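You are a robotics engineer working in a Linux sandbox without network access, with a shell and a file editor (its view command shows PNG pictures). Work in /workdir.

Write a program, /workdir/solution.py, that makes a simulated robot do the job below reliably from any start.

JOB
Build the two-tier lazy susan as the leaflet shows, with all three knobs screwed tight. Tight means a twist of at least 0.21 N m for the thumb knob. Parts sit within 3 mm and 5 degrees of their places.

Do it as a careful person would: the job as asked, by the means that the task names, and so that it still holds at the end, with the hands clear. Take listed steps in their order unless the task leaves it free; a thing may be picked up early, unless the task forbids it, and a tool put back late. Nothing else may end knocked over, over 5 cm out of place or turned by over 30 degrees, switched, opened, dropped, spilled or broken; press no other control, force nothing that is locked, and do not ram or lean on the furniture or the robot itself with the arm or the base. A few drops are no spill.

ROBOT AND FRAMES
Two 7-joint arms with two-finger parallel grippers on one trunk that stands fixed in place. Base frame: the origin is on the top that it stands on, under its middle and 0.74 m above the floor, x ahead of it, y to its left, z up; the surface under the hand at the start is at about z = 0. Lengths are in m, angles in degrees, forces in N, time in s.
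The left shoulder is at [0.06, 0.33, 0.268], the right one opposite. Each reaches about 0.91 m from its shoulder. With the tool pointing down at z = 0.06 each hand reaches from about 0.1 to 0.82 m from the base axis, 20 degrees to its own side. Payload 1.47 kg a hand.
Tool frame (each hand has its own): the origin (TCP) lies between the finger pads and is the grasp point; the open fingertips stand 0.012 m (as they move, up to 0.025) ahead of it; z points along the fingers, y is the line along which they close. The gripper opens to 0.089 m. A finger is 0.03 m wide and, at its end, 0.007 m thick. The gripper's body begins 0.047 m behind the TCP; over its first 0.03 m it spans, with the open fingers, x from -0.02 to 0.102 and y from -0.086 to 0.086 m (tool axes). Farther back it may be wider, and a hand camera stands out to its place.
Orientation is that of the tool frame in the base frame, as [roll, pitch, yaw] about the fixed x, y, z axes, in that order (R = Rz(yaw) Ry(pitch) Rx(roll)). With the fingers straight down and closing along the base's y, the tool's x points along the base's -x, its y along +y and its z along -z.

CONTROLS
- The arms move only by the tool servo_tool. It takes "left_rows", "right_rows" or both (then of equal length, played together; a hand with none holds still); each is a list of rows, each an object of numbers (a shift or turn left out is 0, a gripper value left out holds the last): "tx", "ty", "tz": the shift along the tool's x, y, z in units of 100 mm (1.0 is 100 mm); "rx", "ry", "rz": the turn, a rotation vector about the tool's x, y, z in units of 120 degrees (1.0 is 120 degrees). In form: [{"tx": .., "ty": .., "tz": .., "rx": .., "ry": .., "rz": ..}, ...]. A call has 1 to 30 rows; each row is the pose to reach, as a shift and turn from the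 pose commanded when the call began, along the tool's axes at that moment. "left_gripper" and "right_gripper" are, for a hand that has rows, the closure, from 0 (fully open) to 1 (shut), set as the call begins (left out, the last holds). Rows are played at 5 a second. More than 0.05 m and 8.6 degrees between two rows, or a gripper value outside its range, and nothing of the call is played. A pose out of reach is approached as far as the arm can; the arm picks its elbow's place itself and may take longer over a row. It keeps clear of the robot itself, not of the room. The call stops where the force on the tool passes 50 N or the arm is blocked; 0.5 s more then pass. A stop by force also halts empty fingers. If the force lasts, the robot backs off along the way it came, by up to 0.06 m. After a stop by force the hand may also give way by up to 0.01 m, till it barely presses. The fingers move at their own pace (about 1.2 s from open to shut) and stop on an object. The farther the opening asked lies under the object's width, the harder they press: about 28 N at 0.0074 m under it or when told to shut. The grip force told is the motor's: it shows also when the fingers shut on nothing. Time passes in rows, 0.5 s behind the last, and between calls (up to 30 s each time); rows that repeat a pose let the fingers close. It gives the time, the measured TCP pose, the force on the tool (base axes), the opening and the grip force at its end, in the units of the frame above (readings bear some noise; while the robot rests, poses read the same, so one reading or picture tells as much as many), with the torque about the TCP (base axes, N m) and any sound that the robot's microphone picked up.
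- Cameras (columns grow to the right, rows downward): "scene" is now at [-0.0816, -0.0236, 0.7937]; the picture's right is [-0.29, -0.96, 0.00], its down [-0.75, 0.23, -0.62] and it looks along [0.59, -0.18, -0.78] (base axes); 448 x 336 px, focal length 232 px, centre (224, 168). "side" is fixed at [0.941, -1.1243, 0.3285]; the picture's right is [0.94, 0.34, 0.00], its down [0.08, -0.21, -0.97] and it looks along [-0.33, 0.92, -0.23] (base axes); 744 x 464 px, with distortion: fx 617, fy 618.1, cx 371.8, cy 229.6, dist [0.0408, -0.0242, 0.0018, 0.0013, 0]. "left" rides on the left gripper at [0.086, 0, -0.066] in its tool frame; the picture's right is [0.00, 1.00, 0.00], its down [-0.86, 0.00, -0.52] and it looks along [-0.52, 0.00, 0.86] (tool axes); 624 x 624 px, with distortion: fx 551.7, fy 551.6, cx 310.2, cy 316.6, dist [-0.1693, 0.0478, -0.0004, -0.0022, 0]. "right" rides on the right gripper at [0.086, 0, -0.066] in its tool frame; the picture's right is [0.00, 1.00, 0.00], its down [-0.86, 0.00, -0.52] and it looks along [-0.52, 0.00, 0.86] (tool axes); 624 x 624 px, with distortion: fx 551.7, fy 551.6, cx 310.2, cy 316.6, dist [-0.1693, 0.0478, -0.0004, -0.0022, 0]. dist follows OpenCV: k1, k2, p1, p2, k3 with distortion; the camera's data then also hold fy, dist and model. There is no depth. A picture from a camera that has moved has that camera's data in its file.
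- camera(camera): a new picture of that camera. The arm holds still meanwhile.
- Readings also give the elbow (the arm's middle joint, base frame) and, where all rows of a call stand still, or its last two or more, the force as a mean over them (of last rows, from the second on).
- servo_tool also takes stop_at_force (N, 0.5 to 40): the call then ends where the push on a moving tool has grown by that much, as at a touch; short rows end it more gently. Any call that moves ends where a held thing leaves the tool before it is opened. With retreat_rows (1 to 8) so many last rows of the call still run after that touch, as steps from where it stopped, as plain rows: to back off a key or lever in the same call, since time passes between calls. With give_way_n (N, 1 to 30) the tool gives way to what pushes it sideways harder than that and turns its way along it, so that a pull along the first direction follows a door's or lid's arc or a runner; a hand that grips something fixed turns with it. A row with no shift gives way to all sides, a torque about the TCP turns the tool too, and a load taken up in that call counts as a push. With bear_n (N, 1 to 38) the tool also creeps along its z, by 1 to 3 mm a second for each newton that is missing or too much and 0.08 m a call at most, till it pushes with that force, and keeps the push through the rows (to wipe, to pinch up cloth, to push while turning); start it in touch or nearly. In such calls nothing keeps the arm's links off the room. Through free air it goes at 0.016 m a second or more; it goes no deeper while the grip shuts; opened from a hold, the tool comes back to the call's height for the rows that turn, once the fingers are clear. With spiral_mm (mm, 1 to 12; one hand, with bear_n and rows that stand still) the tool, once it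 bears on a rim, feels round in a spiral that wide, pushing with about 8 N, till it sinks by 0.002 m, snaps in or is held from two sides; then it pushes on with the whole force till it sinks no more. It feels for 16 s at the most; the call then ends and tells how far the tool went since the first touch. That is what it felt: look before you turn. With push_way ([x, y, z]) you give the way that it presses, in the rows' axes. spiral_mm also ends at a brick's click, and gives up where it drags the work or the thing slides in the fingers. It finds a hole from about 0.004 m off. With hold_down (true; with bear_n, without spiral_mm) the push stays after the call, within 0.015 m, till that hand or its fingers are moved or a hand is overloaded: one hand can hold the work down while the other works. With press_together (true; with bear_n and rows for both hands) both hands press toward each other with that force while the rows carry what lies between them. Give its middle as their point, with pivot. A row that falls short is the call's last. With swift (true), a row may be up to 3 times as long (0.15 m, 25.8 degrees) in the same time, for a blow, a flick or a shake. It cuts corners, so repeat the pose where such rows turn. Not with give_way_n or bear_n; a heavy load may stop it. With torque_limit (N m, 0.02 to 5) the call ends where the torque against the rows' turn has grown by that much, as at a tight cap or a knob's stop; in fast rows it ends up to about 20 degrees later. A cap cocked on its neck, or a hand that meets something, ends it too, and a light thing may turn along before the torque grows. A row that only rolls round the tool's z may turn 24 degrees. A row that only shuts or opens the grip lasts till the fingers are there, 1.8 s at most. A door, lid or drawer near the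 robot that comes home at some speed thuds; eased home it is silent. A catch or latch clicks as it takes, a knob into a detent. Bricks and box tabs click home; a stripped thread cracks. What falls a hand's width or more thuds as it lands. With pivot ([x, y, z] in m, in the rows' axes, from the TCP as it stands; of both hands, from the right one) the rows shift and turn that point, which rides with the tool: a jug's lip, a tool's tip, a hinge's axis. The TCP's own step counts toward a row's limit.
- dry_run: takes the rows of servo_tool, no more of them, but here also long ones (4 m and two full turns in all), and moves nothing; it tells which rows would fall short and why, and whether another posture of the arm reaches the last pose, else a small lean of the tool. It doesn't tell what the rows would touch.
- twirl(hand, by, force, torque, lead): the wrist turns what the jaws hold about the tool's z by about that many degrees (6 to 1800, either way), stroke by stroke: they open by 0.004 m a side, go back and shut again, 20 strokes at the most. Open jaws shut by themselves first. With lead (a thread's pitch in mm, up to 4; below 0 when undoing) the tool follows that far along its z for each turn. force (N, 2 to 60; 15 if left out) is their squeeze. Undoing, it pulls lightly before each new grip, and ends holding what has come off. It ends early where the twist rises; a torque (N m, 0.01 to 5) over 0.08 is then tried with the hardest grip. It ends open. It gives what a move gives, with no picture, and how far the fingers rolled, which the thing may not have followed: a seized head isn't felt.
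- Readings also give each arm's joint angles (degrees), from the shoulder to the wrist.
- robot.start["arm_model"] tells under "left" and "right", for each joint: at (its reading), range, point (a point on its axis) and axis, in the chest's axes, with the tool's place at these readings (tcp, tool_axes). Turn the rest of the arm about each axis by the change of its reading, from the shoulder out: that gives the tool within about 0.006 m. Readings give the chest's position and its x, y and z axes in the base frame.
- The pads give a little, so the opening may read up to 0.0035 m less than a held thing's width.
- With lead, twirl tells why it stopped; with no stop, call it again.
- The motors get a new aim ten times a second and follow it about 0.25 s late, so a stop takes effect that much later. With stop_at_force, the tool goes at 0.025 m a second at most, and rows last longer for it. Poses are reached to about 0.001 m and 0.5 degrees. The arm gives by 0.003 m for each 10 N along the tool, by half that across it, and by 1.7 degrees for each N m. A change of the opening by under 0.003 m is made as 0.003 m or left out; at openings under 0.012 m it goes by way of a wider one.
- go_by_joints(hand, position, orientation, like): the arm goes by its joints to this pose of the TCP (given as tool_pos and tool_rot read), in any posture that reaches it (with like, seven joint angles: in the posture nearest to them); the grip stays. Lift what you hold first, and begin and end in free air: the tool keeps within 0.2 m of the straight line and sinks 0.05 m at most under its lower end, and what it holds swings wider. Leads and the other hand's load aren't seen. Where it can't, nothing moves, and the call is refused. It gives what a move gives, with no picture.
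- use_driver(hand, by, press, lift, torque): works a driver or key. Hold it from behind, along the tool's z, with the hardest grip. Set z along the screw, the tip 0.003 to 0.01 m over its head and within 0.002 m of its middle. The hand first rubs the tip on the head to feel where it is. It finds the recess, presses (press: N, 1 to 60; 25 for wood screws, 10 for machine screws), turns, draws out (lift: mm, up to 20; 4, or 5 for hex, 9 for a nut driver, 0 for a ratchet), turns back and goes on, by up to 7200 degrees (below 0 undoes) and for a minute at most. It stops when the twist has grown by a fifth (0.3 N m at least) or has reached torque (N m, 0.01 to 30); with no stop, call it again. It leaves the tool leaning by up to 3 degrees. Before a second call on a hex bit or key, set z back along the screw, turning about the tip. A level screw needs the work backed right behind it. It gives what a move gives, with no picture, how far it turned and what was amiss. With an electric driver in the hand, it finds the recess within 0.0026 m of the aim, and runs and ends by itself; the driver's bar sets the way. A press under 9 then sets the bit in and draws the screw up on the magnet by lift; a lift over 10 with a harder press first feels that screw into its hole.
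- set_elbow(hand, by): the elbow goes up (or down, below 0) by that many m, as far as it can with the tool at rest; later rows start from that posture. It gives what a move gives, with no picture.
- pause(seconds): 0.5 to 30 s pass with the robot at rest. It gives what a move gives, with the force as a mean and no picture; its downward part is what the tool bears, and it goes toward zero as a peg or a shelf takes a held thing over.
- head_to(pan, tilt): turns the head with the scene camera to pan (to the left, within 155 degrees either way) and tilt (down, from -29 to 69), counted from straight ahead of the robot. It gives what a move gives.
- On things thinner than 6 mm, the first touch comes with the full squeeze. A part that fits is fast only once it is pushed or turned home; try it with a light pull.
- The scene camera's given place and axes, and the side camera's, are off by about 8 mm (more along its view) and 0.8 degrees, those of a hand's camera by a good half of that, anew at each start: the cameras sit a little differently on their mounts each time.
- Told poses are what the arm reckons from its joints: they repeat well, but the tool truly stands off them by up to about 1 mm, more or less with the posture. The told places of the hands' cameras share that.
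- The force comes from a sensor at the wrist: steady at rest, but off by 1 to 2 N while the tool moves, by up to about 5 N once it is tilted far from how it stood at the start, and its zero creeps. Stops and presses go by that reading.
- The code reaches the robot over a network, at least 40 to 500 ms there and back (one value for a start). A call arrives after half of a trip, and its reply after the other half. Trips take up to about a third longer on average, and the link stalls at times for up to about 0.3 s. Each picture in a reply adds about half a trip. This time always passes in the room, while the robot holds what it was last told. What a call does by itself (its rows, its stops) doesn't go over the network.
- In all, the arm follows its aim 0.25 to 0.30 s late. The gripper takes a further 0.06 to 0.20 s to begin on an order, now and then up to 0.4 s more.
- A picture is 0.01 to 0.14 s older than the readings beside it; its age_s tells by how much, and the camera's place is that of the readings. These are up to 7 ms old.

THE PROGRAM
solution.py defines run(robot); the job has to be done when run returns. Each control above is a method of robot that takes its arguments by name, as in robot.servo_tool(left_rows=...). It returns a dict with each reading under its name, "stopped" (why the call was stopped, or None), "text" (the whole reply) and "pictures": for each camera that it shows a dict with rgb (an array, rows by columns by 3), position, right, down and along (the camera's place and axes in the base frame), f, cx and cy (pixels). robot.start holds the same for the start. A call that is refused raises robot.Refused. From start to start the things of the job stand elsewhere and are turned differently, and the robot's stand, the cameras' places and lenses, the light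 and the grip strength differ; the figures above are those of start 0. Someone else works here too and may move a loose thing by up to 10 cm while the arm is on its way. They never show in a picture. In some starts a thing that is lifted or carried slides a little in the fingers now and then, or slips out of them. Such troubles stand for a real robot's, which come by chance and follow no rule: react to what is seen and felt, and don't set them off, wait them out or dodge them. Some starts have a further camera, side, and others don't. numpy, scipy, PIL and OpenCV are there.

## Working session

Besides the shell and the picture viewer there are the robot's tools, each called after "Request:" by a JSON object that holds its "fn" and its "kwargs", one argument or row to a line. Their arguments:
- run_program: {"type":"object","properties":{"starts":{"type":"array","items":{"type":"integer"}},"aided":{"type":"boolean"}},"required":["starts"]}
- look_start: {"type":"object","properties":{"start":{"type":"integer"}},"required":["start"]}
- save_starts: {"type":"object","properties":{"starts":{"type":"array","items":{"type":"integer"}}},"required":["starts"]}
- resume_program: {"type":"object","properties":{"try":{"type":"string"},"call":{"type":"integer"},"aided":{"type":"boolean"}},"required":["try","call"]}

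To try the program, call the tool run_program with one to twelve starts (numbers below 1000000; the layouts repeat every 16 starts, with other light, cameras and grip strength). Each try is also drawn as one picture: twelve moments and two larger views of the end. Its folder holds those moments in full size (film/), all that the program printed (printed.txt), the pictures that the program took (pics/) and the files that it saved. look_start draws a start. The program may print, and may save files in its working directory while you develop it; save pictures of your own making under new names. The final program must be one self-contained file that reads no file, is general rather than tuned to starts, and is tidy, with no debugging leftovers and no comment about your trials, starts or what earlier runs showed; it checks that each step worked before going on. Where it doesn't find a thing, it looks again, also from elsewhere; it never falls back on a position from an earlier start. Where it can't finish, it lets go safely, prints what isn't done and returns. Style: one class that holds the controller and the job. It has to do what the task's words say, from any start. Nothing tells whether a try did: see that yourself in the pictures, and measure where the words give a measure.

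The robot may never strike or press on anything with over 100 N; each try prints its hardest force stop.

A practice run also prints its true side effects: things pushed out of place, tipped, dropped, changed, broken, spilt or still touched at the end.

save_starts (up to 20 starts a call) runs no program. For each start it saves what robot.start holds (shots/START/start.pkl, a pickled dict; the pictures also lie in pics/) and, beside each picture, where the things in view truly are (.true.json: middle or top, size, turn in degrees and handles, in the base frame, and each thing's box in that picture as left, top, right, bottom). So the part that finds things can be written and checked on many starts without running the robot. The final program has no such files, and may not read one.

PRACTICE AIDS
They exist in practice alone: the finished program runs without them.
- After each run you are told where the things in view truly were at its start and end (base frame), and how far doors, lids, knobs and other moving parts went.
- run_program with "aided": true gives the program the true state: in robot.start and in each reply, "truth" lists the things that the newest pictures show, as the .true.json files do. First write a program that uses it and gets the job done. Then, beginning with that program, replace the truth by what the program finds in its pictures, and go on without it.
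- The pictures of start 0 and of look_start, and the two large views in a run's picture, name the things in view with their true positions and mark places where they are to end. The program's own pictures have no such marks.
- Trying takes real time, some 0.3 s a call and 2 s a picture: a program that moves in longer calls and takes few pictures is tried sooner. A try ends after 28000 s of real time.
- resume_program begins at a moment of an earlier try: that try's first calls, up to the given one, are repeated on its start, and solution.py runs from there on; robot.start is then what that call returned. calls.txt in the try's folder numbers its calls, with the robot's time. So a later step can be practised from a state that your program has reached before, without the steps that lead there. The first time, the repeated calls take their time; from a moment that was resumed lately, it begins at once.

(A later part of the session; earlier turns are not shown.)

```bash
        return shift(*seat[:3, 3]) @ shift(z=0.04) @ pointing_down(heading)

    def reach_knob(self, station):
        """Sets the open fingers of the hand that reaches it best round a knob."""
        def spare(hand, angle):
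            return spare_reach(hand, self.axis @ turn("z", angle) @ STATIONS[station] @ shift(z=0.21) @ pointing_down(0))

        hand = max(SIDES, key=lambda hand: min(spare(hand, 0), 0.03) + 0.001 * (hand == self.hand))
        if spare(hand, 0) < 0.005:
            self.turn_carousel(max((-90, -60, 60, 90), key=lambda angle: spare(hand, angle)))
        self.use(hand)
        self.inspect("knob")
        if self.lacking("knob"):
            raise RuntimeError("a knob isn't on its stud")
        self.grip(0.04)
        self.travel(shift(z=0.036) @ self.knob_grip(station))
        self.look()
        self.move(shift(z=0.025) @ self.knob_grip(station))
        if self.descend(0.025, 2.5 * MM, 5):
            raise RuntimeError("the fingers met something above the knob")

    def wind_back(self, start):
        """Lets go of the knob without any twist left in the frame, and rolls back to start."""
        self.grip(0.037)
        angle = (coordinates(self.hand, self.tool)[5] - coordinates(self.hand, start)[5]) / DEG
        self.roll(angle, self.tool[2, 3] - start[2, 3])

    def ease_off(self, rest):
        for _ in range(8):
            if self.torque() - rest < 0.04:
                break
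            self.roll(-np.clip(15 * (self.torque() - rest), 1, 4))

    def screw(self, station):
        """Runs a knob down its stud stroke by stroke, then tightens it in small steps."""
        self.reach_knob(station)
        start, rest = self.tool, self.torque()
        stroke = coordinates(self.hand, start)[5] / DEG - bearing(self.hand, start) + 150
        for _ in range(int(3600 / stroke)):
            self.grip(0)
            if abs(self.gap - 0.028) > 0.004:
                raise RuntimeError("the fingers didn't close on the knob")
            snug = not self.roll(stroke, stroke / 360 * MM, 18, torque_limit=0.08)
            self.ease_off(rest)
            self.wind_back(start)
            if snug:
                break
        rest = self.torque()
        self.grip(0)
        twists = [0.0]
        while max(twists) < TIGHT_AIM and len(twists) < 25:
            self.roll(5)
            twists.append(self.torque() - rest)
            if len(twists) > 4 and max(twists[:-3]) > max(TIGHT, max(twists) - 0.005):
                break
        self.ease_off(rest)
        self.grip(0.04)
        self.move(shift(z=0.04) @ self.tool)
        if max(twists) < TIGHT:
            raise RuntimeError("the knob didn't come tight")
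        return twists

    # ------------------------------------------------------------ the job

    def let_go(self):
        """Puts down what is still held, opens the fingers and lifts the hand clear."""
        if self.load and self.gap > self.load.width / 2:
            with suppress(RuntimeError):
                self.travel(shift(z=0.025) @ self.load.origin @ inv(self.load.hold))
            self.descend(0.06, 2 * MM)
        self.load = None
        self.grip(min(self.gap + 0.014, FULL_GAP))
        with suppress(RuntimeError):
            self.move(shift(z=np.clip(0.24 - self.tool[2, 3], 0, 0.15)) @ self.tool, 0.02)

    def attempt(self, step, *arguments):
        """Tries a step several times, looking over the table anew after each failure."""
        for tried in range(8):
            try:
                if tried and self.table is not None:
                    self.survey()
                step(*arguments)
                return True
            except (RuntimeError, self.robot.Refused) as trouble:
                print(f"Setback: {trouble}")
                self.surveys += 1
                self.let_go()
        return False

    def build(self):
        steps = [("find the parts", self.get_ready), ("clear the space round the base", self.clear_space)]
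        steps += [(f"fit each {kind}", self.add, kind) for kind in GRASPS]
        steps += [(f"tighten knob {station + 1}", self.screw, station) for station in range(3)]
        for self.hand in SIDES:
            self.raise_elbow()
        while steps and self.attempt(*steps[0][1:]):
            steps.pop(0)
        with suppress(RuntimeError):
            self.park()
        print("Not done: " + "; ".join(step[0] for step in steps) if steps else "The lazy susan is built.")


def run(robot):
    LazySusanBuilder(robot).build()
E
python3 - <<'E'
s=open('/workdir/p1.py').read()
s=s.replace("from itertools import product\n","from contextlib import suppress\nfrom functools import lru_cache\nfrom itertools import product\n")
s=s.replace("from scipy.spatial.transform","from scipy.spatial import Delaunay\nfrom scipy.spatial.transform")
open('/workdir/p1.py','w').write(s)
E
cat > dbg.py <<'E'


# ================================================================ development logging
import builtins, pickle, time, traceback, functools
_LOG = SimpleNamespace(calls=0, t=0.0, depth=0, pics=[], truth=[], me=None)
def _w(*a):
    with open('log.txt', 'a') as f: f.write('%4d %6.1f ' % (_LOG.calls, _LOG.t) + ' ' * _LOG.depth + ' '.join(map(str, a)) + '\n')
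def print(*a):
    builtins.print(_LOG.calls, *a); _w('PRINT', *a)
def _S(x):
    if isinstance(x, np.ndarray) and x.shape == (4, 4): return '(%.1f %.1f %.1f y%.1f t%.1f)' % (*(x[:3, 3] * 1e3), yaw_of(x), tilt_of(x))
    if isinstance(x, Plan): return 'Plan[%.1f %s %s at %s tool %s -> %s tool %s]' % (x.cost, x.hand, x.kind, _S(x.pose), _S(x.pose @ x.grasp), _S(x.target), _S(x.target @ x.grasp))
    if isinstance(x, SimpleNamespace): return 'v%s' % getattr(x, 'n', '?')
    if isinstance(x, (list, tuple)): return '[' + ' '.join(map(_S, x)) + ']'
    if isinstance(x, dict): return '{' + ' '.join('%s:%s' % (k, _S(v)) for k, v in x.items()) + '}'
    if isinstance(x, (float, np.floating)): return '%.4g' % x
    return str(x)
_NAMES = {'base': 'lazy susan base', 'ring': 'ball ring', 'post': 'square post', 'knob': 'thumb knob'}
def _T(kind, pose=None):
    o = [t for t in _LOG.truth or [] if t['name'] == _NAMES.get(kind, kind)]
    c = lambda t: np.array(t.get('centre', t.get('top')))
    if pose is not None and o: o = [min(o, key=lambda t: norm(c(t) - pose[:3, 3]))]
    return ' '.join('T<%.1f %.1f %.1f y%s t%s>' % (*(c(t)[:2] * 1e3), t['foot_top_z'][0] * 1e3, t.get('yaw'), t.get('tilt')) for t in o)
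class _Robot:
    def __init__(s, r): s._r = r; s.start = r.start; s.Refused = r.Refused
    def __getattr__(s, name):
        def call(**kw):
            _LOG.calls += 1
            r = getattr(s._r, name)(**kw)
            _LOG.t = r.get('time', _LOG.t)
            if name == 'camera': _LOG.truth = r.get('truth')
            else:
                h = _LOG.me.hand
                extra = {k: v for k, v in r.items() if not k.startswith(('left_', 'right_', 'chest', 'head')) and k not in ('stopped', 'text', 'time', 'truth', 'pictures', 'arm_model')}
                with open('moves.txt', 'a') as f:
                    f.write('%4d %6.1f %s %s n%d %s pos %s rot %s F %s M %s gap %s gf %s j %s %s %s\n' % (_LOG.calls, _LOG.t, name[:5], h[0], len(kw.get(h + '_rows', [])), {k[-8:]: round(v, 2) for k, v in kw.items() if isinstance(v, (int, float))} or '', r[h + '_tool_pos'], r[h + '_tool_rot'], r[h + '_wrist_force'], r[h + '_wrist_torque'], r[h + '_finger_gap'], r[h + '_grasp_force'], [round(j) for j in r[h + '_joint angles']], r['stopped'] or '', extra or ''))
                extra = {k: v for k, v in extra.items() if 'mean' not in k and not k.startswith('stopped')}
                if extra: _w('EXTRA', extra)
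            return r
        return call
def _trace(f, method=True, after=None):
    @functools.wraps(f)
    def g(*a, **kw):
        args = a[1:] if method else a
        if method and f.__name__ in _OPEN: _w(f.__name__ + ':', *map(_S, args))
        _LOG.depth += 1; t = time.process_time()
        try: out = f(*a, **kw)
        finally: _LOG.depth -= 1
        t = time.process_time() - t
        if after or f.__name__ not in _OPEN: _w(f.__name__, *(map(_S, args) if f.__name__ not in _OPEN else ''), '=>', _S(out), after(a, out) if after else '', '%.0fs' % t if t > 2 else '')
        return out
    return g
_OPEN = ('pick', 'seat_load', 'set_aside', 'put_down', 'turn_carousel', 'add', 'screw', 'tighten', 'survey', 'let_go', 'inspect', 'release')
_B = LazySusanBuilder
_AFTER = {'inspect': lambda a, o: 'axis ' + _S(a[0].axis) + ' built ' + _S(a[0].built[a[1]]),
          'take_stock': lambda a, o: 'axis ' + _S(a[0].axis) + ' ' + _S(a[0].loose),
          'calibrate': lambda a, o: _S(a[0].corrections[a[0].hand]), 'screw': lambda a, o: '', 'tighten': lambda a, o: '',
          'find_surroundings': lambda a, o: _S(a[0].leaflet)}
for _n in set(_OPEN) | set(_AFTER) | {'lower_load', 'sight_seat'}:
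    if hasattr(_B, _n): setattr(_B, _n, _trace(getattr(_B, _n), True, _AFTER.get(_n)))
refit = _trace(refit, False, lambda a, o: _T(a[1], a[2]))
held_pose = _trace(held_pose, False, lambda a, o: 'world ' + _S(a[0].tool @ o[0]) + _T(a[1], a[0].tool))
_look = _B.look
def _look2(self):
    v = _look(self); v.n = _LOG.calls
    _LOG.pics.append(dict(n=v.n, hand=self.hand, gap=v.gap, corr=self.corrections[self.hand], told=v.told, focal=v.focal, centre=v.centre, dist=v.distortion, truth=_LOG.truth,
                          load=self.load and dict(vars(self.load)), axis=self.axis, built=dict(self.built), loose={k: list(p) for k, p in self.loose.items()}, leaflet=self.leaflet, by=[f.name for f in traceback.extract_stack()[-7:-1] if f.name != 'g']))
    pickle.dump(_LOG.pics, open('pics.pkl', 'wb'))
    return v
_B.look = _look2
def run(robot):
    _LOG.me = _B(_Robot(robot))
    try: _LOG.me.build()
    except Exception: print(traceback.format_exc()[-1500:])
    _w('cpu', time.process_time())
E
cat >> dv.py <<'E'
import glob,json
from PIL import Image
exec(open('/workdir/p2.py').read())
_P={}
def rundir(run):
    return run if run.startswith('/') else sorted(glob.glob(f'/workdir/runs/{run}'))[-1]
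def metas(run):
    d=rundir(run)
    if d not in _P:_P[d]={m['n']:m for m in pickle.load(open(d+'/pics.pkl','rb'))}
    return _P[d]
def V(run,n,corr=None):
    m=metas(run)[n];T=m['told']
    rgb=np.array(Image.open(f"{rundir(run)}/pics/{n:03d}_{m['hand']}.png").convert('RGB'))
    v=make_view(dict(rgb=rgb,position=T[:3,3],right=T[:3,0],down=T[:3,1],along=T[:3,2],f=m['focal'][0],fy=m['focal'][1],cx=m['centre'][0],cy=m['centre'][1],dist=m['dist']),m['gap'],m['corr'] if corr is None else corr)
    v.m=m;v.n=n;return v
E
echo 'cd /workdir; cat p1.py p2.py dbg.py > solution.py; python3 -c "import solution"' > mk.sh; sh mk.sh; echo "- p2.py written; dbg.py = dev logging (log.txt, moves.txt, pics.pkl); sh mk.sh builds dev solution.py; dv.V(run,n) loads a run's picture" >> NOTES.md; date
```

```text
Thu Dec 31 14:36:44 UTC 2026
```

Request:
{"fn": "run_program", "kwargs": {
  "starts": [2],
  "aided": true
}}

```text
start 2: the program ran to its end; ended at 1135 s after 535 calls; force stops 0; side effects: none; picture: runs/011_start2/film.png
truly, at the start (base frame, m): lazy susan base middle [0.53, -0.067, 0.021], turned -8.0 degrees; ball ring middle [0.67, 0.141, 0.014], turned 96.0 degrees; lower tier middle [0.547, -0.409, 0.021], turned 175.0 degrees; square post middle [0.715, -0.236, 0.066], turned 89.0 degrees; square post middle [0.719, -0.301, 0.066], turned 89.0 degrees; square post middle [0.717, -0.366, 0.066], turned 89.0 degrees; upper tier middle [0.529, 0.255, 0.017], turned 61.0 degrees; thumb knob middle [0.687, 0.263, 0.024], turned -84.0 degrees; thumb knob middle [0.694, 0.361, 0.024], turned 12.0 degrees; thumb knob middle [0.558, 0.077, 0.024], turned 164.0 degrees; lower tier board middle [0.607, -0.344, 0.011], turned 89.0 degrees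; upper tier board middle [0.577, 0.217, 0.005], turned 96.0 degrees; lazy susan leaflet middle [0.29, -0.193, 0.133], turned 82.0 degrees; small yellow t-shirt middle [0.352, 0.511, 0.032], its own corners (two of the hem, then the upper outer ends) [[0.431, 0.515, 0.001], [0.359, 0.507, 0.001], [0.303, 0.609, 0.001], [0.407, 0.434, 0.001]], the middle of its top edge [0.268, 0.534, 0.005], 21% lying open
truly, at the end (base frame, m): lazy susan base middle [0.53, -0.067, 0.021], turned -8.0 degrees; ball ring middle [0.53, -0.067, 0.017], turned 82.0 degrees; lower tier middle [0.53, -0.067, 0.034], turned -151.0 degrees; square post middle [0.464, -0.066, 0.083], turned 89.0 degrees; square post middle [0.562, -0.125, 0.083], turned 119.0 degrees; square post middle [0.564, -0.011, 0.083], turned 149.0 degrees; upper tier middle [0.53, -0.067, 0.134], turned 88.0 degrees; thumb knob middle [0.565, -0.011, 0.151], turned -115.0 degrees; thumb knob middle [0.464, -0.066, 0.151], turned -35.0 degrees; thumb knob middle [0.558, 0.077, 0.024], turned 164.0 degrees; small yellow t-shirt middle [0.352, 0.511, 0.032], its own corners (two of the hem, then the upper outer ends) [[0.431, 0.515, 0.001], [0.359, 0.507, 0.001], [0.303, 0.609, 0.001], [0.407, 0.434, 0.001]], the middle of its top edge [0.268, 0.534, 0.005], 21% lying open; lower tier board middle [0.607, -0.344, 0.011], turned 89.0 degrees; upper tier board middle [0.577, 0.217, 0.005], turned 96.0 degrees; lazy susan leaflet middle [0.29, -0.193, 0.133], turned 82.0 degrees
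194 Setback: the lower tier isn't where it was
315 Setback: the upper tier isn't where it was
346 Setback: the upper tier isn't where it was
377 Setback: the upper tier isn't where it was
408 Setback: the upper tier isn't where it was
439 Setback: the upper tier isn't where it was
470 Setback: the upper tier isn't where it was
501 Setback: the upper tier isn't where it was
532 Setback: the upper tier isn't where it was
535 Not done: fit each knob; tighten knob 1; tighten knob 2; tighten knob 3
```

```bash
cd /workdir && head -120 runs/011_start2/log.txt | cut -c1-215
```

```text
   1    4.8 EXTRA {"left joints allow a turn about the tool's z of": [0.0, -350.0]}
   3   14.2 EXTRA {"right joints allow a turn about the tool's z of": [350.0, -50.0]}
   5   20.8  EXTRA {"right joints allow a turn about the tool's z of": [180.0, -170.0]}
   6   23.8  EXTRA {"left joints allow a turn about the tool's z of": [210.0, -140.0]}
   8   27.6  EXTRA {"left joints allow a turn about the tool's z of": [160.0, -180.0]}
  10   30.2  EXTRA {"left joints allow a turn about the tool's z of": [170.0, -180.0]}
  11   34.2  EXTRA {"right joints allow a turn about the tool's z of": [140.0, -210.0]}
  13   38.0  EXTRA {"right joints allow a turn about the tool's z of": [180.0, -160.0]}
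  14   38.0 find_surroundings => None (390.0 -200.0 0.0 y-4.0 t0.0) 
  15   40.5 EXTRA {"right joints allow a turn about the tool's z of": [180.0, -160.0]}
  16   43.8 EXTRA {"right joints allow a turn about the tool's z of": [130.0, -210.0]}
  18   46.6 EXTRA {"right joints allow a turn about the tool's z of": [160.0, -200.0]}
  20   49.5 EXTRA {"right joints allow a turn about the tool's z of": [220.0, -220.0]}
  22   52.4 EXTRA {"right joints allow a turn about the tool's z of": [200.0, -200.0]}
  24   55.4 EXTRA {"right joints allow a turn about the tool's z of": [210.0, -130.0]}
  26   66.6  EXTRA {"right joints allow a turn about the tool's z of": [90.0, -260.0]}
  27   66.6  refit [v27] lower tier (548.3 -413.3 22.4 y25.0 t0.4) => (541.7 -413.9 21.6 y25.1 t0.2) T<547.0 -409.0 9.0 y175.0 t0> 
  28   71.9  EXTRA {"right joints allow a turn about the tool's z of": [180.0, -220.0]}
  29   71.9  refit [v29] lower tier (548.3 -413.3 22.4 y25.0 t0.4) => (547.9 -413.6 22.0 y25.1 t0.1) T<547.0 -409.0 9.0 y175.0 t0> 
  30   77.3  EXTRA {"right joints allow a turn about the tool's z of": [260.0, -80.0]}
  31   77.3  refit [v31] lower tier (548.3 -413.3 22.4 y25.0 t0.4) => (551.5 -405.2 21.5 y25.0 t0.3) T<547.0 -409.0 9.0 y175.0 t0> 
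  32   82.6  EXTRA {"right joints allow a turn about the tool's z of": [200.0, -180.0]}
  33   82.6  refit [v33] lower tier (548.3 -413.3 22.4 y25.0 t0.4) => (553.0 -414.6 19.6 y25.1 t0.1) T<547.0 -409.0 9.0 y175.0 t0> 
  33   82.6 calibrate lower tier (548.3 -413.3 22.4 y25.0 t0.4) => 0.1402 (-3.2 -1.3 12.5 y0.1 t0.4) 
  34   86.0 EXTRA {"right joints allow a turn about the tool's z of": [180.0, -170.0]}
  35   87.2 EXTRA {"left joints allow a turn about the tool's z of": [170.0, -180.0]}
  36   91.1 EXTRA {"left joints allow a turn about the tool's z of": [210.0, -130.0]}
  38   94.0 EXTRA {"left joints allow a turn about the tool's z of": [200.0, -160.0]}
  40   96.9 EXTRA {"left joints allow a turn about the tool's z of": [220.0, -180.0]}
  42   99.8 EXTRA {"left joints allow a turn about the tool's z of": [200.0, -200.0]}
  44  102.7 EXTRA {"left joints allow a turn about the tool's z of": [130.0, -210.0]}
  46  113.7  EXTRA {"left joints allow a turn about the tool's z of": [80.0, -260.0]}
  47  113.7  refit [v47] upper tier (531.3 255.0 5.9 y30.8 t0.2) => (531.2 256.7 6.5 y30.8 t0.2) T<529.0 255.0 9.0 y61.0 t0> 
  48  119.1  EXTRA {"left joints allow a turn about the tool's z of": [220.0, -180.0]}
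  49  119.1  refit [v49] upper tier (531.3 255.0 5.9 y30.8 t0.2) => (531.0 255.6 6.5 y30.8 t0.5) T<529.0 255.0 9.0 y61.0 t0> 
  50  124.3  EXTRA {"left joints allow a turn about the tool's z of": [260.0, -80.0]}
  51  124.3  refit [v51] upper tier (531.3 255.0 5.9 y30.8 t0.2) => (530.5 254.2 6.4 y30.8 t0.3) T<529.0 255.0 9.0 y61.0 t0> 
  52  129.6  EXTRA {"left joints allow a turn about the tool's z of": [190.0, -180.0]}
  53  129.6  refit [v53] upper tier (531.3 255.0 5.9 y30.8 t0.2) => (529.1 255.5 6.5 y30.9 t0.4) T<529.0 255.0 9.0 y61.0 t0> 
  53  129.6 calibrate upper tier (531.3 255.0 5.9 y30.8 t0.2) => 0.2216 (2.1 -1.7 -3.7 y0.2 t0.5) 
  53  129.6 take_stock [v17 v19 v21 v23 v25 v37 v39 v41 v43 v45] => None axis (529.3 -66.9 -0.1 y-0.0 t0.0) {ring:[(670.7 140.5 7.6 y-0.0 t0.7)] lower tier:[(545.8 -408.6 9.9 y24.9 t0.3)] post:[(714.6 -236.6 10.9 y8
  53  129.6 add: ring
  53  129.6  inspect: ring
  54  155.6   EXTRA {"left joints allow a turn about the tool's z of": [190.0, -180.0]}
  55  158.9   EXTRA {"left joints allow a turn about the tool's z of": [250.0, -160.0]}
  57  164.2   EXTRA {"left joints allow a turn about the tool's z of": [160.0, -240.0]}
  58  164.2   refit [v56 v58] base (529.3 -66.9 -0.1 y-0.0 t0.0) => (531.1 -67.0 -0.2 y-0.0 t0.2) T<530.0 -67.0 0.0 y-8.0 t0> 
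  58  164.2   refit [v56 v58] ring (531.1 -67.0 11.8 y-0.0 t0.0) => None T<670.0 141.0 9.0 y96.0 t0> 
  58  164.2  inspect => [v56 v58] axis (531.1 -67.0 -0.2 y-0.0 t0.0) built [] 
  58  164.2  pick: Plan[0.0 left ring at (670.7 140.5 7.6 y-0.0 t0.7) tool (682.5 185.9 37.3 y-15.0 t179.3) -> (531.1 -67.0 11.8 y-15.0 t0.0) tool (554.6 -26.3 41.3 y-30.0 t180.0)]
  59  166.6   EXTRA {"left joints allow a turn about the tool's z of": [160.0, -240.0]}
  60  169.6   EXTRA {"left joints allow a turn about the tool's z of": [140.0, -250.0]}
  61  169.6   refit [v61] ring (670.7 140.5 7.6 y-0.0 t0.7) => (670.9 140.5 8.6 y0.0 t0.2) T<670.0 141.0 9.0 y96.0 t0> 
  61  169.6   refit [v61] ring (670.9 140.5 8.6 y0.0 t0.2) => (670.9 140.5 8.6 y0.0 t0.2) T<670.0 141.0 9.0 y96.0 t0> 
  62  173.9   EXTRA {"left joints allow a turn about the tool's z of": [200.0, -200.0]}
  63  173.9   refit [v61 v63] ring (670.9 140.5 8.6 y0.0 t0.2) => (671.0 140.6 8.3 y0.0 t0.7) T<670.0 141.0 9.0 y96.0 t0> 
  63  173.9   refit [v63] ring (671.0 140.6 8.3 y0.0 t0.7) => (671.5 140.4 8.6 y0.0 t0.2) T<670.0 141.0 9.0 y96.0 t0> 
  64  176.2   EXTRA {"left joints allow a turn about the tool's z of": [200.0, -200.0]}
  65  177.9   EXTRA {"left joints allow a turn about the tool's z of": [200.0, -200.0]}
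  66  180.4   EXTRA {"left joints allow a turn about the tool's z of": [200.0, -200.0]}
  67  182.2   EXTRA {"left joints allow a turn about the tool's z of": [200.0, -200.0]}
  69  185.3   EXTRA {"left joints allow a turn about the tool's z of": [200.0, -190.0]}
  70  185.3   held_pose v70 ring (-0.5 47.0 29.8 y-14.9 t179.8) => [(1.0 46.0 30.0 y-14.9 t179.9) 0.5509] world (672.4 142.1 35.7 y0.0 t0.8)T<672.0 142.0 37.0 y97.0 t0> 
  70  185.3  seat_load: (531.1 -67.0 11.8 y-15.0 t0.0)
  71  190.1   EXTRA {"left joints allow a turn about the tool's z of": [210.0, -200.0]}
  72  190.1   held_pose v72 ring (1.0 46.0 30.0 y-14.9 t179.9) => [(1.4 45.9 29.7 y-14.9 t179.4) 0.543] world (531.0 -67.6 35.8 y-15.2 t0.7)T<529.0 -67.0 35.0 y82.0 t1> 
  72  190.1   sight_seat v72 => (0.1 -0.3 0.0 y-0.0 t0.0)  
  73  192.7   EXTRA {"left joints allow a turn about the tool's z of": [210.0, -200.0]}
  74  192.7   held_pose v74 ring (1.4 45.9 29.7 y-14.9 t179.4) => [(1.5 45.9 29.6 y-14.9 t179.4) 0.5606] world (531.5 -67.0 23.2 y-14.7 t0.1)T<530.0 -67.0 23.0 y82.0 t0> 
  74  192.7   sight_seat v74 => (-0.1 0.1 0.0 y0.0 t0.0)  
  75  195.1    EXTRA {"left joints allow a turn about the tool's z of": [210.0, -200.0]}
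  76  198.6    EXTRA {"left joints allow a turn about the tool's z of": [210.0, -200.0]}
  76  198.6   lower_load (531.0 -67.2 11.8 y-15.0 t0.0) 0.01 => 0.001106  
  76  198.6   release:
  77  199.9    EXTRA {"left joints allow a turn about the tool's z of": [210.0, -200.0]}
  78  202.0    EXTRA {"left joints allow a turn about the tool's z of": [210.0, -200.0]}
  78  202.0  inspect: ring
  79  204.3   EXTRA {"left joints allow a turn about the tool's z of": [210.0, -200.0]}
  80  207.2   EXTRA {"left joints allow a turn about the tool's z of": [250.0, -160.0]}
  82  212.5   EXTRA {"left joints allow a turn about the tool's z of": [160.0, -240.0]}
  83  212.5   refit [v81 v83] base (531.0 -67.2 -0.2 y-0.0 t0.0) => (531.1 -67.1 -0.2 y-0.0 t0.1) T<530.0 -67.0 0.0 y-8.0 t0> 
  83  212.5   refit [v81 v83] ring (531.1 -67.1 11.8 y-0.0 t0.0) => (531.5 -67.4 11.7 y-0.0 t0.7) T<530.0 -67.0 12.0 y82.0 t0> 
  83  212.5  inspect => [v81 v83] axis (531.1 -67.1 -0.2 y-0.0 t0.0) built [(0.4 -0.4 11.9 y0.0 t0.7)] 
  83  212.5 add: lower tier
  84  218.1  EXTRA {"left joints allow a turn about the tool's z of": [160.0, -180.0]}
  84  218.1  inspect: lower tier
  85  219.2   EXTRA {"right joints allow a turn about the tool's z of": [180.0, -170.0]}
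  86  224.0   EXTRA {"right joints allow a turn about the tool's z of": [260.0, -120.0]}
  88  229.3   EXTRA {"right joints allow a turn about the tool's z of": [160.0, -230.0]}
  89  229.3   refit [v87 v89] lower tier (531.1 -67.1 21.8 y-0.0 t0.0) => None T<547.0 -409.0 9.0 y175.0 t0> 
  89  229.3   refit [v87 v89] base (531.1 -67.1 -0.2 y-0.0 t0.0) => (529.3 -67.2 -0.7 y-0.0 t0.6) T<530.0 -67.0 0.0 y-8.0 t0> 
  89  229.3  inspect => [v87 v89] axis (529.3 -67.2 -0.7 y-0.0 t0.0) built [] 
  89  229.3  pick: Plan[0.0 right lower tier at (545.8 -408.6 9.9 y24.9 t0.3) tool (545.8 -408.8 40.3 y-5.1 t179.7) -> (529.3 -67.2 21.3 y60.0 t0.0) tool (529.3 -67.2 51.8 y30.0 t180.0)]
  90  231.8   EXTRA {"right joints allow a turn about the tool's z of": [160.0, -230.0]}
  91  235.4   EXTRA {"right joints allow a turn about the tool's z of": [160.0, -230.0]}
  92  235.4   refit [v92] lower tier (545.8 -408.6 9.9 y24.9 t0.3) => (546.0 -409.4 10.1 y25.0 t0.2) T<547.0 -409.0 9.0 y175.0 t0> 
  92  235.4   refit [v92] lower tier (546.0 -409.4 10.1 y25.0 t0.2) => (546.0 -409.4 10.1 y25.0 t0.2) T<547.0 -409.0 9.0 y175.0 t0> 
  93  239.9   EXTRA {"right joints allow a turn about the tool's z of": [220.0, -170.0]}
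  94  239.9   refit [v92 v94] lower tier (546.0 -409.4 10.1 y25.0 t0.2) => (546.3 -409.6 10.1 y25.1 t0.2) T<547.0 -409.0 9.0 y175.0 t0> 
  94  239.9   refit [v94] lower tier (546.3 -409.6 10.1 y25.1 t0.2) => (546.7 -409.8 10.3 y24.9 t0.1) T<547.0 -409.0 9.0 y175.0 t0> 
  95  242.4   EXTRA {"right joints allow a turn about the tool's z of": [220.0, -170.0]}
  96  244.0   EXTRA {"right joints allow a turn about the tool's z of": [220.0, -170.0]}
  97  247.2   EXTRA {"right joints allow a turn about the tool's z of": [220.0, -210.0]}
  98  248.7   EXTRA {"right joints allow a turn about the tool's z of": [220.0, -210.0]}
 100  251.8   EXTRA {"right joints allow a turn about the tool's z of": [220.0, -170.0]}
 101  251.8   held_pose v101 lower tier (-0.1 0.0 30.7 y-30.3 t179.8) => [(0.4 0.5 30.4 y-30.2 t179.7) 0.6867] world (546.8 -410.4 38.2 y25.0 t0.1)T<547.0 -409.0 37.0 y175.0 t0> 
 101  251.8  seat_load: (529.3 -67.2 21.3 y60.0 t0.0)
 102  257.3   EXTRA {"right joints allow a turn about the tool's z of": [210.0, -180.0]}
 103  257.3   held_pose v103 lower tier (0.4 0.5 30.4 y-30.2 t179.7) => [(0.4 0.5 30.4 y-30.2 t179.7) 0.6671] world (528.1 -66.7 54.5 y60.0 t0.3)T<528.0 -66.0 53.0 y-150.0 t0> 
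 103  257.3   sight_seat v103 => (0.0 0.0 0.0 y0.0 t0.0)  
 104  259.8   EXTRA {"right joints allow a turn about the tool's z of": [210.0, -210.0]}
 105  259.8   held_pose v105 lower tier (0.4 0.5 30.4 y-30.2 t179.7) => [(0.4 0.5 30.3 y-30.2 t179.7) 0.6568] world (529.0 -67.2 45.9 y60.0 t0.3)T<529.0 -67.0 44.0 y-150.0 t0> 
 105  259.8   sight_seat v105 => (0.0 0.0 0.0 y0.0 t0.0)  
 106  262.3    EXTRA {"right joints allow a turn about the tool's z of": [210.0, -210.0]}
 107  268.4    EXTRA {"right joints allow a turn about the tool's z of": [210.0, -210.0]}
 107  268.4   lower_load (529.3 -67.2 21.3 y60.0 t0.0) 0.023 => 0.001716  
 107  268.4   release:
 108  269.9    EXTRA {"right joints allow a turn about the tool's z of": [210.0, -210.0]}
 109  272.5    EXTRA {"right joints allow a turn about the tool's z of": [210.0, -180.0]}
 109  272.5  inspect: lower tier
```

View /workdir/runs/011_start2/film.png

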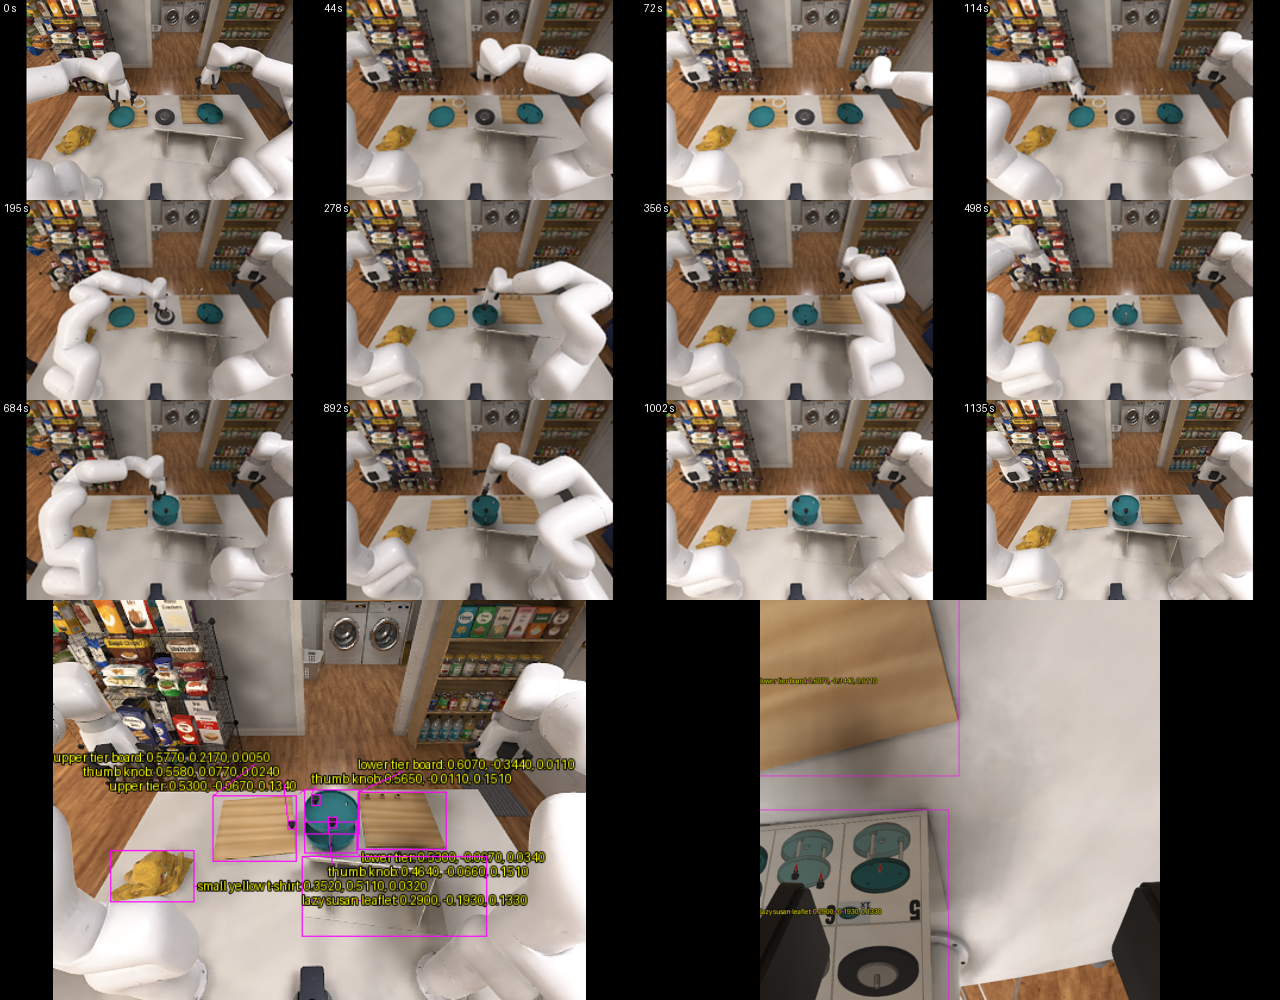

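```bash
cd /workdir && sed -i "s/if not k.startswith(('left_', 'right_', 'chest', 'head')) and k not in/if not k.startswith(('left_', 'right_', 'chest', 'head')) and 'allow a turn' not in k and k not in/" dbg.py && grep -v EXTRA runs/011_start2/log.txt | awk '$1>=109 && $1<=316' | grep -v "release:\|inspect:" | sed 's/  */ /g' | cut -d' ' -f2,4- | grep -v "^[0-9]* refit \[v[0-9]*\] " | cut -c1-190; ls -la --time-style=full-iso runs/011_start2 | head -20
```

```text
114 refit [v112 v114] lower tier (529.3 -67.2 21.3 y-0.0 t0.0) => (529.5 -67.3 23.2 y60.0 t0.1) T<530.0 -67.0 22.0 y-150.0 t0> 
114 inspect => [v112 v114] axis (529.5 -67.3 1.2 y60.0 t0.0) built [(-0.0 0.0 22.0 y-0.0 t0.1)] 
114 add: post
119 refit [v117 v119] lower tier (529.5 -67.3 23.2 y60.0 t0.0) => (529.5 -66.8 22.8 y60.0 t0.2) T<530.0 -67.0 22.0 y-150.0 t0> 
119 refit [v117 v119] post (562.5 -9.6 26.8 y60.0 t0.0) => (562.2 -10.7 31.1 y59.5 t0.0) T<715.0 -236.0 9.0 y89.0 t0> 
119 refit [v117 v119] post (463.5 -66.7 26.8 y180.0 t0.0) => None T<715.0 -236.0 9.0 y89.0 t0> 
119 refit [v117 v119] post (562.5 -123.9 26.8 y-60.0 t0.0) => (563.4 -120.0 22.2 y-58.7 t0.0) T<715.0 -236.0 9.0 y89.0 t0> 
119 inspect => [v117 v119] axis (529.5 -66.8 0.8 y60.0 t0.0) built [] 
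119 pick: Plan[0.0 right post at (717.9 -302.7 10.3 y-1.2 t0.2) tool (717.9 -302.4 106.2 y-1.2 t179.8) -> (562.5 -123.9 26.8 y30.0 t0.0) tool (562.5 -123.9 122.7 y30.0 t180.0)]
124 refit [v122 v124] post (718.3 -302.3 8.1 y-1.1 t0.1) => (718.4 -301.9 8.6 y-2.0 t0.1) T<719.0 -301.0 9.0 y89.0 t0> 
131 held_pose v131 post (0.3 0.2 95.9 y-0.2 t179.9) => [(-0.6 0.5 95.1 y-0.1 t179.3) 0.7017] world (717.6 -301.9 37.5 y-2.0 t0.8)T<718.0 -301.0 37.0 y88.0 t0> 
131 seat_load: (562.5 -123.9 26.8 y30.0 t0.0)
133 held_pose v133 post (-0.6 0.5 95.1 y-0.1 t179.3) => [(1.0 0.4 91.9 y-0.1 t179.4) 0.828] world (563.6 -123.7 63.2 y29.9 t0.2)T<562.0 -124.0 60.0 y120.0 t1> 
133 sight_seat v133 => (0.5 0.6 0.0 y-0.1 t0.0) 
135 held_pose v135 post (1.0 0.4 91.9 y-0.1 t179.4) => [(1.0 0.4 91.9 y-0.1 t179.4) 0.8416] world (563.2 -124.1 49.6 y29.9 t0.2)T<562.0 -124.0 46.0 y120.0 t1> 
135 sight_seat v135 => (0.1 -0.2 0.0 y0.0 t0.0) 
137 lower_load (562.9 -124.1 26.8 y29.9 t0.0) 0.022 => 0.002474 
144 refit [v142 v144] lower tier (530.0 -66.9 22.8 y59.9 t0.0) => (529.2 -66.8 22.9 y59.4 t0.2) T<529.0 -67.0 22.0 y-150.0 t0> 
144 refit [v142 v144] post (562.7 -10.0 26.9 y59.4 t0.0) => (561.8 -10.7 21.4 y55.5 t0.2) T<562.0 -124.0 26.0 y120.0 t0> 
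144 refit [v142 v144] post (463.2 -66.2 26.9 y179.4 t0.0) => (465.1 -69.7 22.2 y178.1 t0.0) T<562.0 -124.0 26.0 y120.0 t0> 
144 refit [v142 v144] post (561.6 -124.3 26.9 y-60.6 t0.0) => (561.8 -124.2 25.6 y-59.9 t0.1) T<562.0 -124.0 26.0 y120.0 t0> 
144 inspect => [v142 v144] axis (529.2 -66.8 0.9 y59.4 t0.0) built [(-32.8 -57.3 24.7 y-119.3 t0.1)] 
144 pick: Plan[0.1 right post at (715.8 -366.8 10.9 y-0.9 t0.4) tool (716.0 -367.4 106.8 y-0.9 t179.6) -> (562.7 -10.0 26.9 y59.4 t0.0) tool (562.7 -10.0 122.8 y59.4 t180.0)]
149 refit [v147 v149] post (715.5 -365.6 7.6 y-2.1 t0.4) => (715.9 -366.4 8.9 y-3.1 t0.4) T<717.0 -366.0 9.0 y89.0 t0> 
156 held_pose v156 post (-0.6 0.1 96.0 y0.1 t179.9) => [(0.7 0.3 92.8 y0.1 t178.0) 0.7245] world (717.0 -367.1 40.0 y-3.1 t2.2)T<717.0 -367.0 37.0 y87.0 t0> 
156 seat_load: (562.7 -10.0 26.9 y59.4 t0.0)
158 held_pose v158 post (0.7 0.3 92.8 y0.1 t178.0) => [(0.8 0.4 92.7 y0.1 t178.1) 0.7903] world (561.2 -9.6 61.1 y59.6 t0.3)T<560.0 -12.0 58.0 y149.0 t2> 
158 sight_seat v158 => (-0.1 0.2 0.0 y-0.0 t0.0) 
160 held_pose v160 post (0.8 0.4 92.7 y0.1 t178.1) => [(0.8 0.5 92.7 y0.2 t178.1) 0.7938] world (563.0 -10.5 49.7 y59.6 t0.2)T<562.0 -12.0 47.0 y149.0 t2> 
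160 sight_seat v160 => (0.1 -0.2 0.0 y0.0 t0.0) 
162 lower_load (562.7 -9.8 26.9 y59.5 t0.0) 0.022 => 0.001733 
169 refit [v167 v169] lower tier (529.2 -66.6 22.9 y59.5 t0.0) => (529.0 -67.5 22.7 y59.2 t0.3) T<529.0 -67.0 22.0 y-151.0 t0> 
169 refit [v167 v169] post (562.8 -10.8 26.7 y59.2 t0.0) => (562.7 -10.5 25.0 y59.0 t0.1) T<563.0 -10.0 26.0 y150.0 t0> 
169 refit [v167 v169] post (463.0 -66.6 26.7 y179.2 t0.0) => (464.5 -70.1 21.2 y178.7 t0.0) T<563.0 -10.0 26.0 y150.0 t0> 
169 refit [v167 v169] post (561.2 -125.2 26.7 y-60.8 t0.0) => (561.4 -125.4 25.1 y-60.4 t0.1) T<562.0 -125.0 26.0 y120.0 t0> 
169 inspect => [v167 v169] axis (529.0 -67.5 0.7 y59.2 t0.0) built [(66.2 0.3 24.3 y-0.2 t0.1) (-33.1 -57.4 24.4 y-119.6 t0.1)] 
169 pick: Plan[0.2 right post at (714.6 -236.6 10.9 y88.1 t0.6) tool (714.0 -237.3 106.8 y-1.9 t179.4) -> (463.0 -66.6 26.7 y89.2 t0.0) tool (463.0 -66.6 122.6 y-0.8 t180.0)]
174 refit [v172 v174] post (715.1 -236.4 7.3 y88.3 t0.5) => (715.0 -236.5 8.7 y87.6 t0.3) T<715.0 -236.0 9.0 y89.0 t0> 
181 held_pose v181 post (0.5 -0.2 95.6 y-89.8 t179.6) => [(1.3 0.3 95.4 y-89.7 t179.2) 0.6847] world (715.6 -236.8 37.3 y87.5 t0.6)T<715.0 -236.0 37.0 y88.0 t0> 
181 seat_load: (463.0 -66.6 26.7 y89.2 t0.0)
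183 held_pose v183 post (1.3 0.3 95.4 y-89.7 t179.2) => [(1.3 0.4 95.4 y-89.7 t179.2) 0.6484] world (464.1 -66.3 58.8 y88.9 t0.5)T<463.0 -66.0 59.0 y90.0 t0> 
183 sight_seat v183 => (0.0 -0.7 0.0 y-0.0 t0.0) 
185 held_pose v185 post (1.3 0.4 95.4 y-89.7 t179.2) => [(1.3 0.4 95.4 y-89.7 t179.1) 0.65] world (462.6 -67.8 50.1 y89.4 t0.2)T<462.0 -67.0 50.0 y90.0 t1> 
185 sight_seat v185 => (0.1 0.4 0.0 y-0.0 t0.0) 
187 lower_load (463.1 -67.3 26.7 y89.1 t0.0) 0.022 => -0.0009534 
194 refit [v192 v194] lower tier (529.1 -68.3 22.7 y59.1 t0.0) => None T<529.0 -67.0 22.0 y-151.0 t0> 
194 PRINT Setback: the lower tier isn't where it was
194 let_go:
196 survey:
219 take_stock [v199 v201 v203 v205 v207 v211 v213 v215 v217 v219] => None axis (526.7 -66.6 -5.4 y59.1 t0.0) {ring:[] lower tier:[] post:[] upper tier:[(530.4 255.8 9.8 y30.5 t0.0)] knob:[(
219 add: post
224 refit [v222 v224] lower tier (526.7 -66.6 16.6 y59.1 t0.0) => (530.7 -67.3 23.3 y59.2 t0.1) T<529.0 -67.0 22.0 y-151.0 t0> 
224 refit [v222 v224] post (564.5 -10.7 27.3 y59.2 t0.0) => (564.4 -10.6 26.4 y59.2 t0.0) T<563.0 -10.0 26.0 y149.0 t0> 
224 refit [v222 v224] post (464.7 -66.3 27.3 y179.2 t0.0) => (464.4 -66.5 26.3 y178.6 t0.1) T<463.0 -67.0 26.0 y89.0 t0> 
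224 refit [v222 v224] post (562.8 -125.0 27.3 y-60.8 t0.0) => (563.0 -124.8 26.2 y-60.5 t0.1) T<562.0 -124.0 26.0 y119.0 t0> 
224 inspect => [v222 v224] axis (530.7 -67.3 1.3 y59.2 t0.0) built [(66.0 0.2 25.1 y0.1 t0.0) (-33.3 57.4 25.0 y119.5 t0.1) (-32.8 -57.2 24.9 y-119.7 t0.1)] 
224 add: upper tier
229 refit [v227 v229] upper tier (530.7 -67.3 127.3 y59.2 t0.0) => None T<529.0 255.0 9.0 y61.0 t0> 
229 refit [v227 v229] lower tier (530.7 -67.3 23.3 y59.2 t0.0) => (530.6 -67.3 23.1 y59.1 t0.1) T<529.0 -67.0 22.0 y-151.0 t0> 
229 inspect => [v227 v229] axis (530.6 -67.3 1.1 y59.1 t0.0) built [] 
229 pick: Plan[0.2 left upper tier at (530.4 255.8 9.8 y30.5 t0.0) tool (464.8 189.1 39.8 y-44.5 t180.0) -> (530.6 -67.3 127.1 y59.1 t0.0) tool (505.1 -157.3 157.0 y-15.9 t180.0)]
234 refit [v232 v234] upper tier (531.2 255.5 10.1 y30.5 t0.1) => (531.1 255.0 9.6 y30.8 t0.8) T<529.0 255.0 9.0 y61.0 t0> 
241 held_pose v241 upper tier (0.1 -93.4 30.6 y-75.1 t179.8) => [(0.4 -93.0 32.7 y-74.7 t178.9) 0.7948] world (531.4 254.1 34.7 y30.4 t0.9)T<530.0 254.0 31.0 y60.0 t1> 
241 seat_load: (530.6 -67.3 127.1 y59.1 t0.0)
243 held_pose v243 upper tier (0.4 -93.0 32.7 y-74.7 t178.9) => [(0.4 -93.0 33.3 y-74.8 t178.7) 0.6716] world (530.8 -67.0 155.7 y59.0 t0.2)T<529.0 -67.0 153.0 y89.0 t1> 
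243 sight_seat v243 => (0.0 0.0 0.0 y0.0 t0.0) 
245 held_pose v245 upper tier (0.4 -93.0 33.3 y-74.8 t178.7) => [(0.3 -93.0 33.4 y-74.8 t178.7) 0.704] world (530.8 -67.2 146.4 y59.3 t0.2)T<529.0 -68.0 145.0 y89.0 t1> 
245 sight_seat v245 => (0.0 0.0 0.0 y0.0 t0.0) 
247 lower_load (530.6 -67.3 127.1 y59.1 t0.0) 0.018 => -0.002609 
254 refit [v252 v254] upper tier (530.6 -67.3 127.1 y59.1 t0.0) => (531.1 -67.6 127.4 y58.8 t0.4) T<530.0 -67.0 126.0 y89.0 t0> 
254 inspect => [v252 v254] axis (531.1 -67.6 1.4 y58.8 t0.0) built [(0.0 0.0 126.0 y0.0 t0.4)] 
254 add: knob
259 refit [v257 v259] upper tier (531.1 -67.6 127.4 y58.8 t0.0) => (530.9 -67.3 127.0 y58.7 t0.2) T<530.0 -67.0 126.0 y89.0 t0> 
259 refit [v257 v259] knob (565.1 -10.9 131.0 y58.7 t0.0) => None T<558.0 77.0 9.0 y164.0 t0> 
259 refit [v257 v259] knob (464.9 -65.8 131.0 y178.7 t0.0) => None T<558.0 77.0 9.0 y164.0 t0> 
259 refit [v257 v259] knob (562.6 -125.1 131.0 y-61.3 t0.0) => None T<558.0 77.0 9.0 y164.0 t0> 
259 inspect => [v257 v259] axis (530.9 -67.3 1.0 y58.7 t0.0) built [] 
259 pick: Plan[0.0 left knob at (694.8 361.3 8.7 y0.0 t0.0) tool (694.8 361.3 42.5 y0.0 t180.0) -> (464.9 -65.8 137.0 y-46.3 t0.0) tool (464.9 -65.8 170.8 y-46.3 t180.0)]
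264 refit [v262 v264] knob (694.8 361.4 8.0 y-0.0 t0.0) => (694.8 361.4 8.4 y-0.0 t0.1) T<694.0 361.0 9.0 y12.0 t0> 
271 held_pose v271 knob (0.1 0.0 33.6 y0.2 t180.0) => [(-0.4 0.2 33.3 y0.2 t178.5) 0.6067] world (694.5 360.8 36.4 y0.0 t1.6)T<694.0 360.0 37.0 y12.0 t0> 
271 seat_load: (464.9 -65.8 137.0 y-46.3 t0.0)
273 held_pose v273 knob (-0.4 0.2 33.3 y0.2 t178.5) => [(-0.4 0.2 33.3 y0.2 t178.5) 0.5739] world (463.8 -64.8 158.0 y-46.3 t0.2)T<463.0 -65.0 158.0 y-35.0 t1> 
273 sight_seat v273 => (0.4 2.7 0.0 y-0.4 t0.0) 
275 held_pose v275 knob (-0.4 0.2 33.3 y0.2 t178.5) => [(-0.4 0.2 33.3 y0.2 t178.5) 0.5944] world (465.1 -66.3 145.7 y-46.9 t0.3)T<464.0 -66.0 145.0 y-35.0 t2> 
275 sight_seat v275 => (0.0 -0.4 0.0 y0.1 t0.0) 
277 lower_load (464.9 -66.0 137.0 y-46.6 t0.0) 0.008 => -0.001144 
284 refit [v282 v284] upper tier (530.9 -67.8 127.0 y58.4 t0.0) => (531.4 -67.6 127.1 y58.7 t0.3) T<530.0 -67.0 126.0 y89.0 t0> 
284 refit [v282 v284] knob (565.7 -11.2 131.1 y58.7 t0.0) => None T<464.0 -66.0 136.0 y-35.0 t0> 
284 refit [v282 v284] knob (465.4 -66.0 131.1 y178.7 t0.0) => (465.3 -65.6 136.1 y178.7 t0.0) T<464.0 -66.0 136.0 y-35.0 t0> 
284 refit [v282 v284] knob (563.0 -125.5 131.1 y-61.3 t0.0) => None T<464.0 -66.0 136.0 y-35.0 t0> 
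284 inspect => [v282 v284] axis (531.4 -67.6 1.1 y58.7 t0.0) built [(-32.6 57.5 134.9 y120.0 t0.0)] 
284 pick: Plan[0.0 left knob at (688.6 263.0 8.9 y0.0 t0.0) tool (688.6 263.0 42.6 y0.0 t180.0) -> (565.7 -11.2 137.1 y-31.3 t0.0) tool (565.7 -11.2 170.9 y-31.3 t180.0)]
289 refit [v287 v289] knob (688.7 263.0 8.9 y0.0 t0.0) => (688.6 263.2 8.5 y0.0 t0.1) T<687.0 263.0 9.0 y-84.0 t0> 
296 held_pose v296 knob (0.2 0.1 33.8 y0.2 t179.8) => [(-0.3 0.2 33.7 y0.2 t178.5) 0.5857] world (687.6 263.7 36.7 y-0.0 t1.4)T<687.0 263.0 37.0 y-84.0 t0> 
296 seat_load: (565.7 -11.2 137.1 y-31.3 t0.0)
298 held_pose v298 knob (-0.3 0.2 33.7 y0.2 t178.5) => [(-0.3 0.3 33.7 y0.2 t178.5) 0.6289] world (565.5 -11.2 158.4 y-31.6 t0.1)T<565.0 -11.0 158.0 y-116.0 t1> 
298 sight_seat v298 => (-0.6 -2.8 0.0 y0.3 t0.0) 
300 held_pose v300 knob (-0.3 0.3 33.7 y0.2 t178.5) => [(-0.3 0.3 33.7 y0.2 t178.5) 0.6312] world (565.4 -11.7 145.8 y-31.0 t0.1)T<565.0 -12.0 146.0 y-115.0 t1> 
300 sight_seat v300 => (0.2 0.9 0.0 y-0.1 t0.0) 
302 lower_load (565.4 -11.4 137.1 y-31.2 t0.0) 0.008 => -0.001645 
309 refit [v307 v309] upper tier (531.2 -67.9 127.1 y58.8 t0.0) => (531.8 -67.1 127.0 y58.1 t0.2) T<530.0 -67.0 126.0 y88.0 t0> 
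309 refit [v307 v309] knob (566.7 -11.1 131.0 y58.1 t0.0) => (566.4 -11.7 137.1 y58.1 t0.0) T<565.0 -11.0 136.0 y-115.0 t0> 
309 refit [v307 v309] knob (465.8 -64.9 131.0 y178.1 t0.0) => (465.0 -65.4 136.1 y178.1 t0.0) T<464.0 -66.0 136.0 y-35.0 t0> 
309 refit [v307 v309] knob (562.9 -125.3 131.0 y-61.9 t0.0) => None T<565.0 -11.0 136.0 y-115.0 t0> 
309 inspect => [v307 v309] axis (531.8 -67.1 1.0 y58.1 t0.0) built [(65.3 -0.2 136.1 y-0.0 t0.0) (-33.8 57.6 135.0 y120.0 t0.0)] 
315 refit [v313 v315] upper tier (531.8 -67.1 127.0 y58.1 t0.0) => None T<530.0 -67.0 126.0 y88.0 t0> 
315 PRINT Setback: the upper tier isn't where it was
315 let_go:
total 2272
drwxr-xr-x  4 agent agent    4096 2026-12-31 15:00:26.252589130 +0000 .
drwxr-xr-x 15 agent agent    4096 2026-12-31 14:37:06.384530086 +0000 ..
-rw-r--r--  1 agent agent   11452 1970-01-01 00:00:00.000000000 +0000 calls.txt
drwxr-xr-x  2 agent agent    4096 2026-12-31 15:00:26.212589128 +0000 film
-rw-r--r--  1 agent agent 1515548 1970-01-01 00:00:00.000000000 +0000 film.png
-rw-r--r--  1 agent agent   54326 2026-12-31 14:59:46.009481539 +0000 log.txt
-rw-r--r--  1 agent agent   85388 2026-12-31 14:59:46.007188198 +0000 moves.txt
drwxr-xr-x  2 agent agent   20480 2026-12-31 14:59:39.633245369 +0000 pics
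-rw-r--r--  1 agent agent  536038 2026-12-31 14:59:39.652587164 +0000 pics.pkl
-rw-r--r--  1 agent agent     499 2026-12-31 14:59:46.007188198 +0000 printed.txt
-rw-r--r--  1 agent agent   66730 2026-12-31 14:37:06.391189685 +0000 solution.py
```

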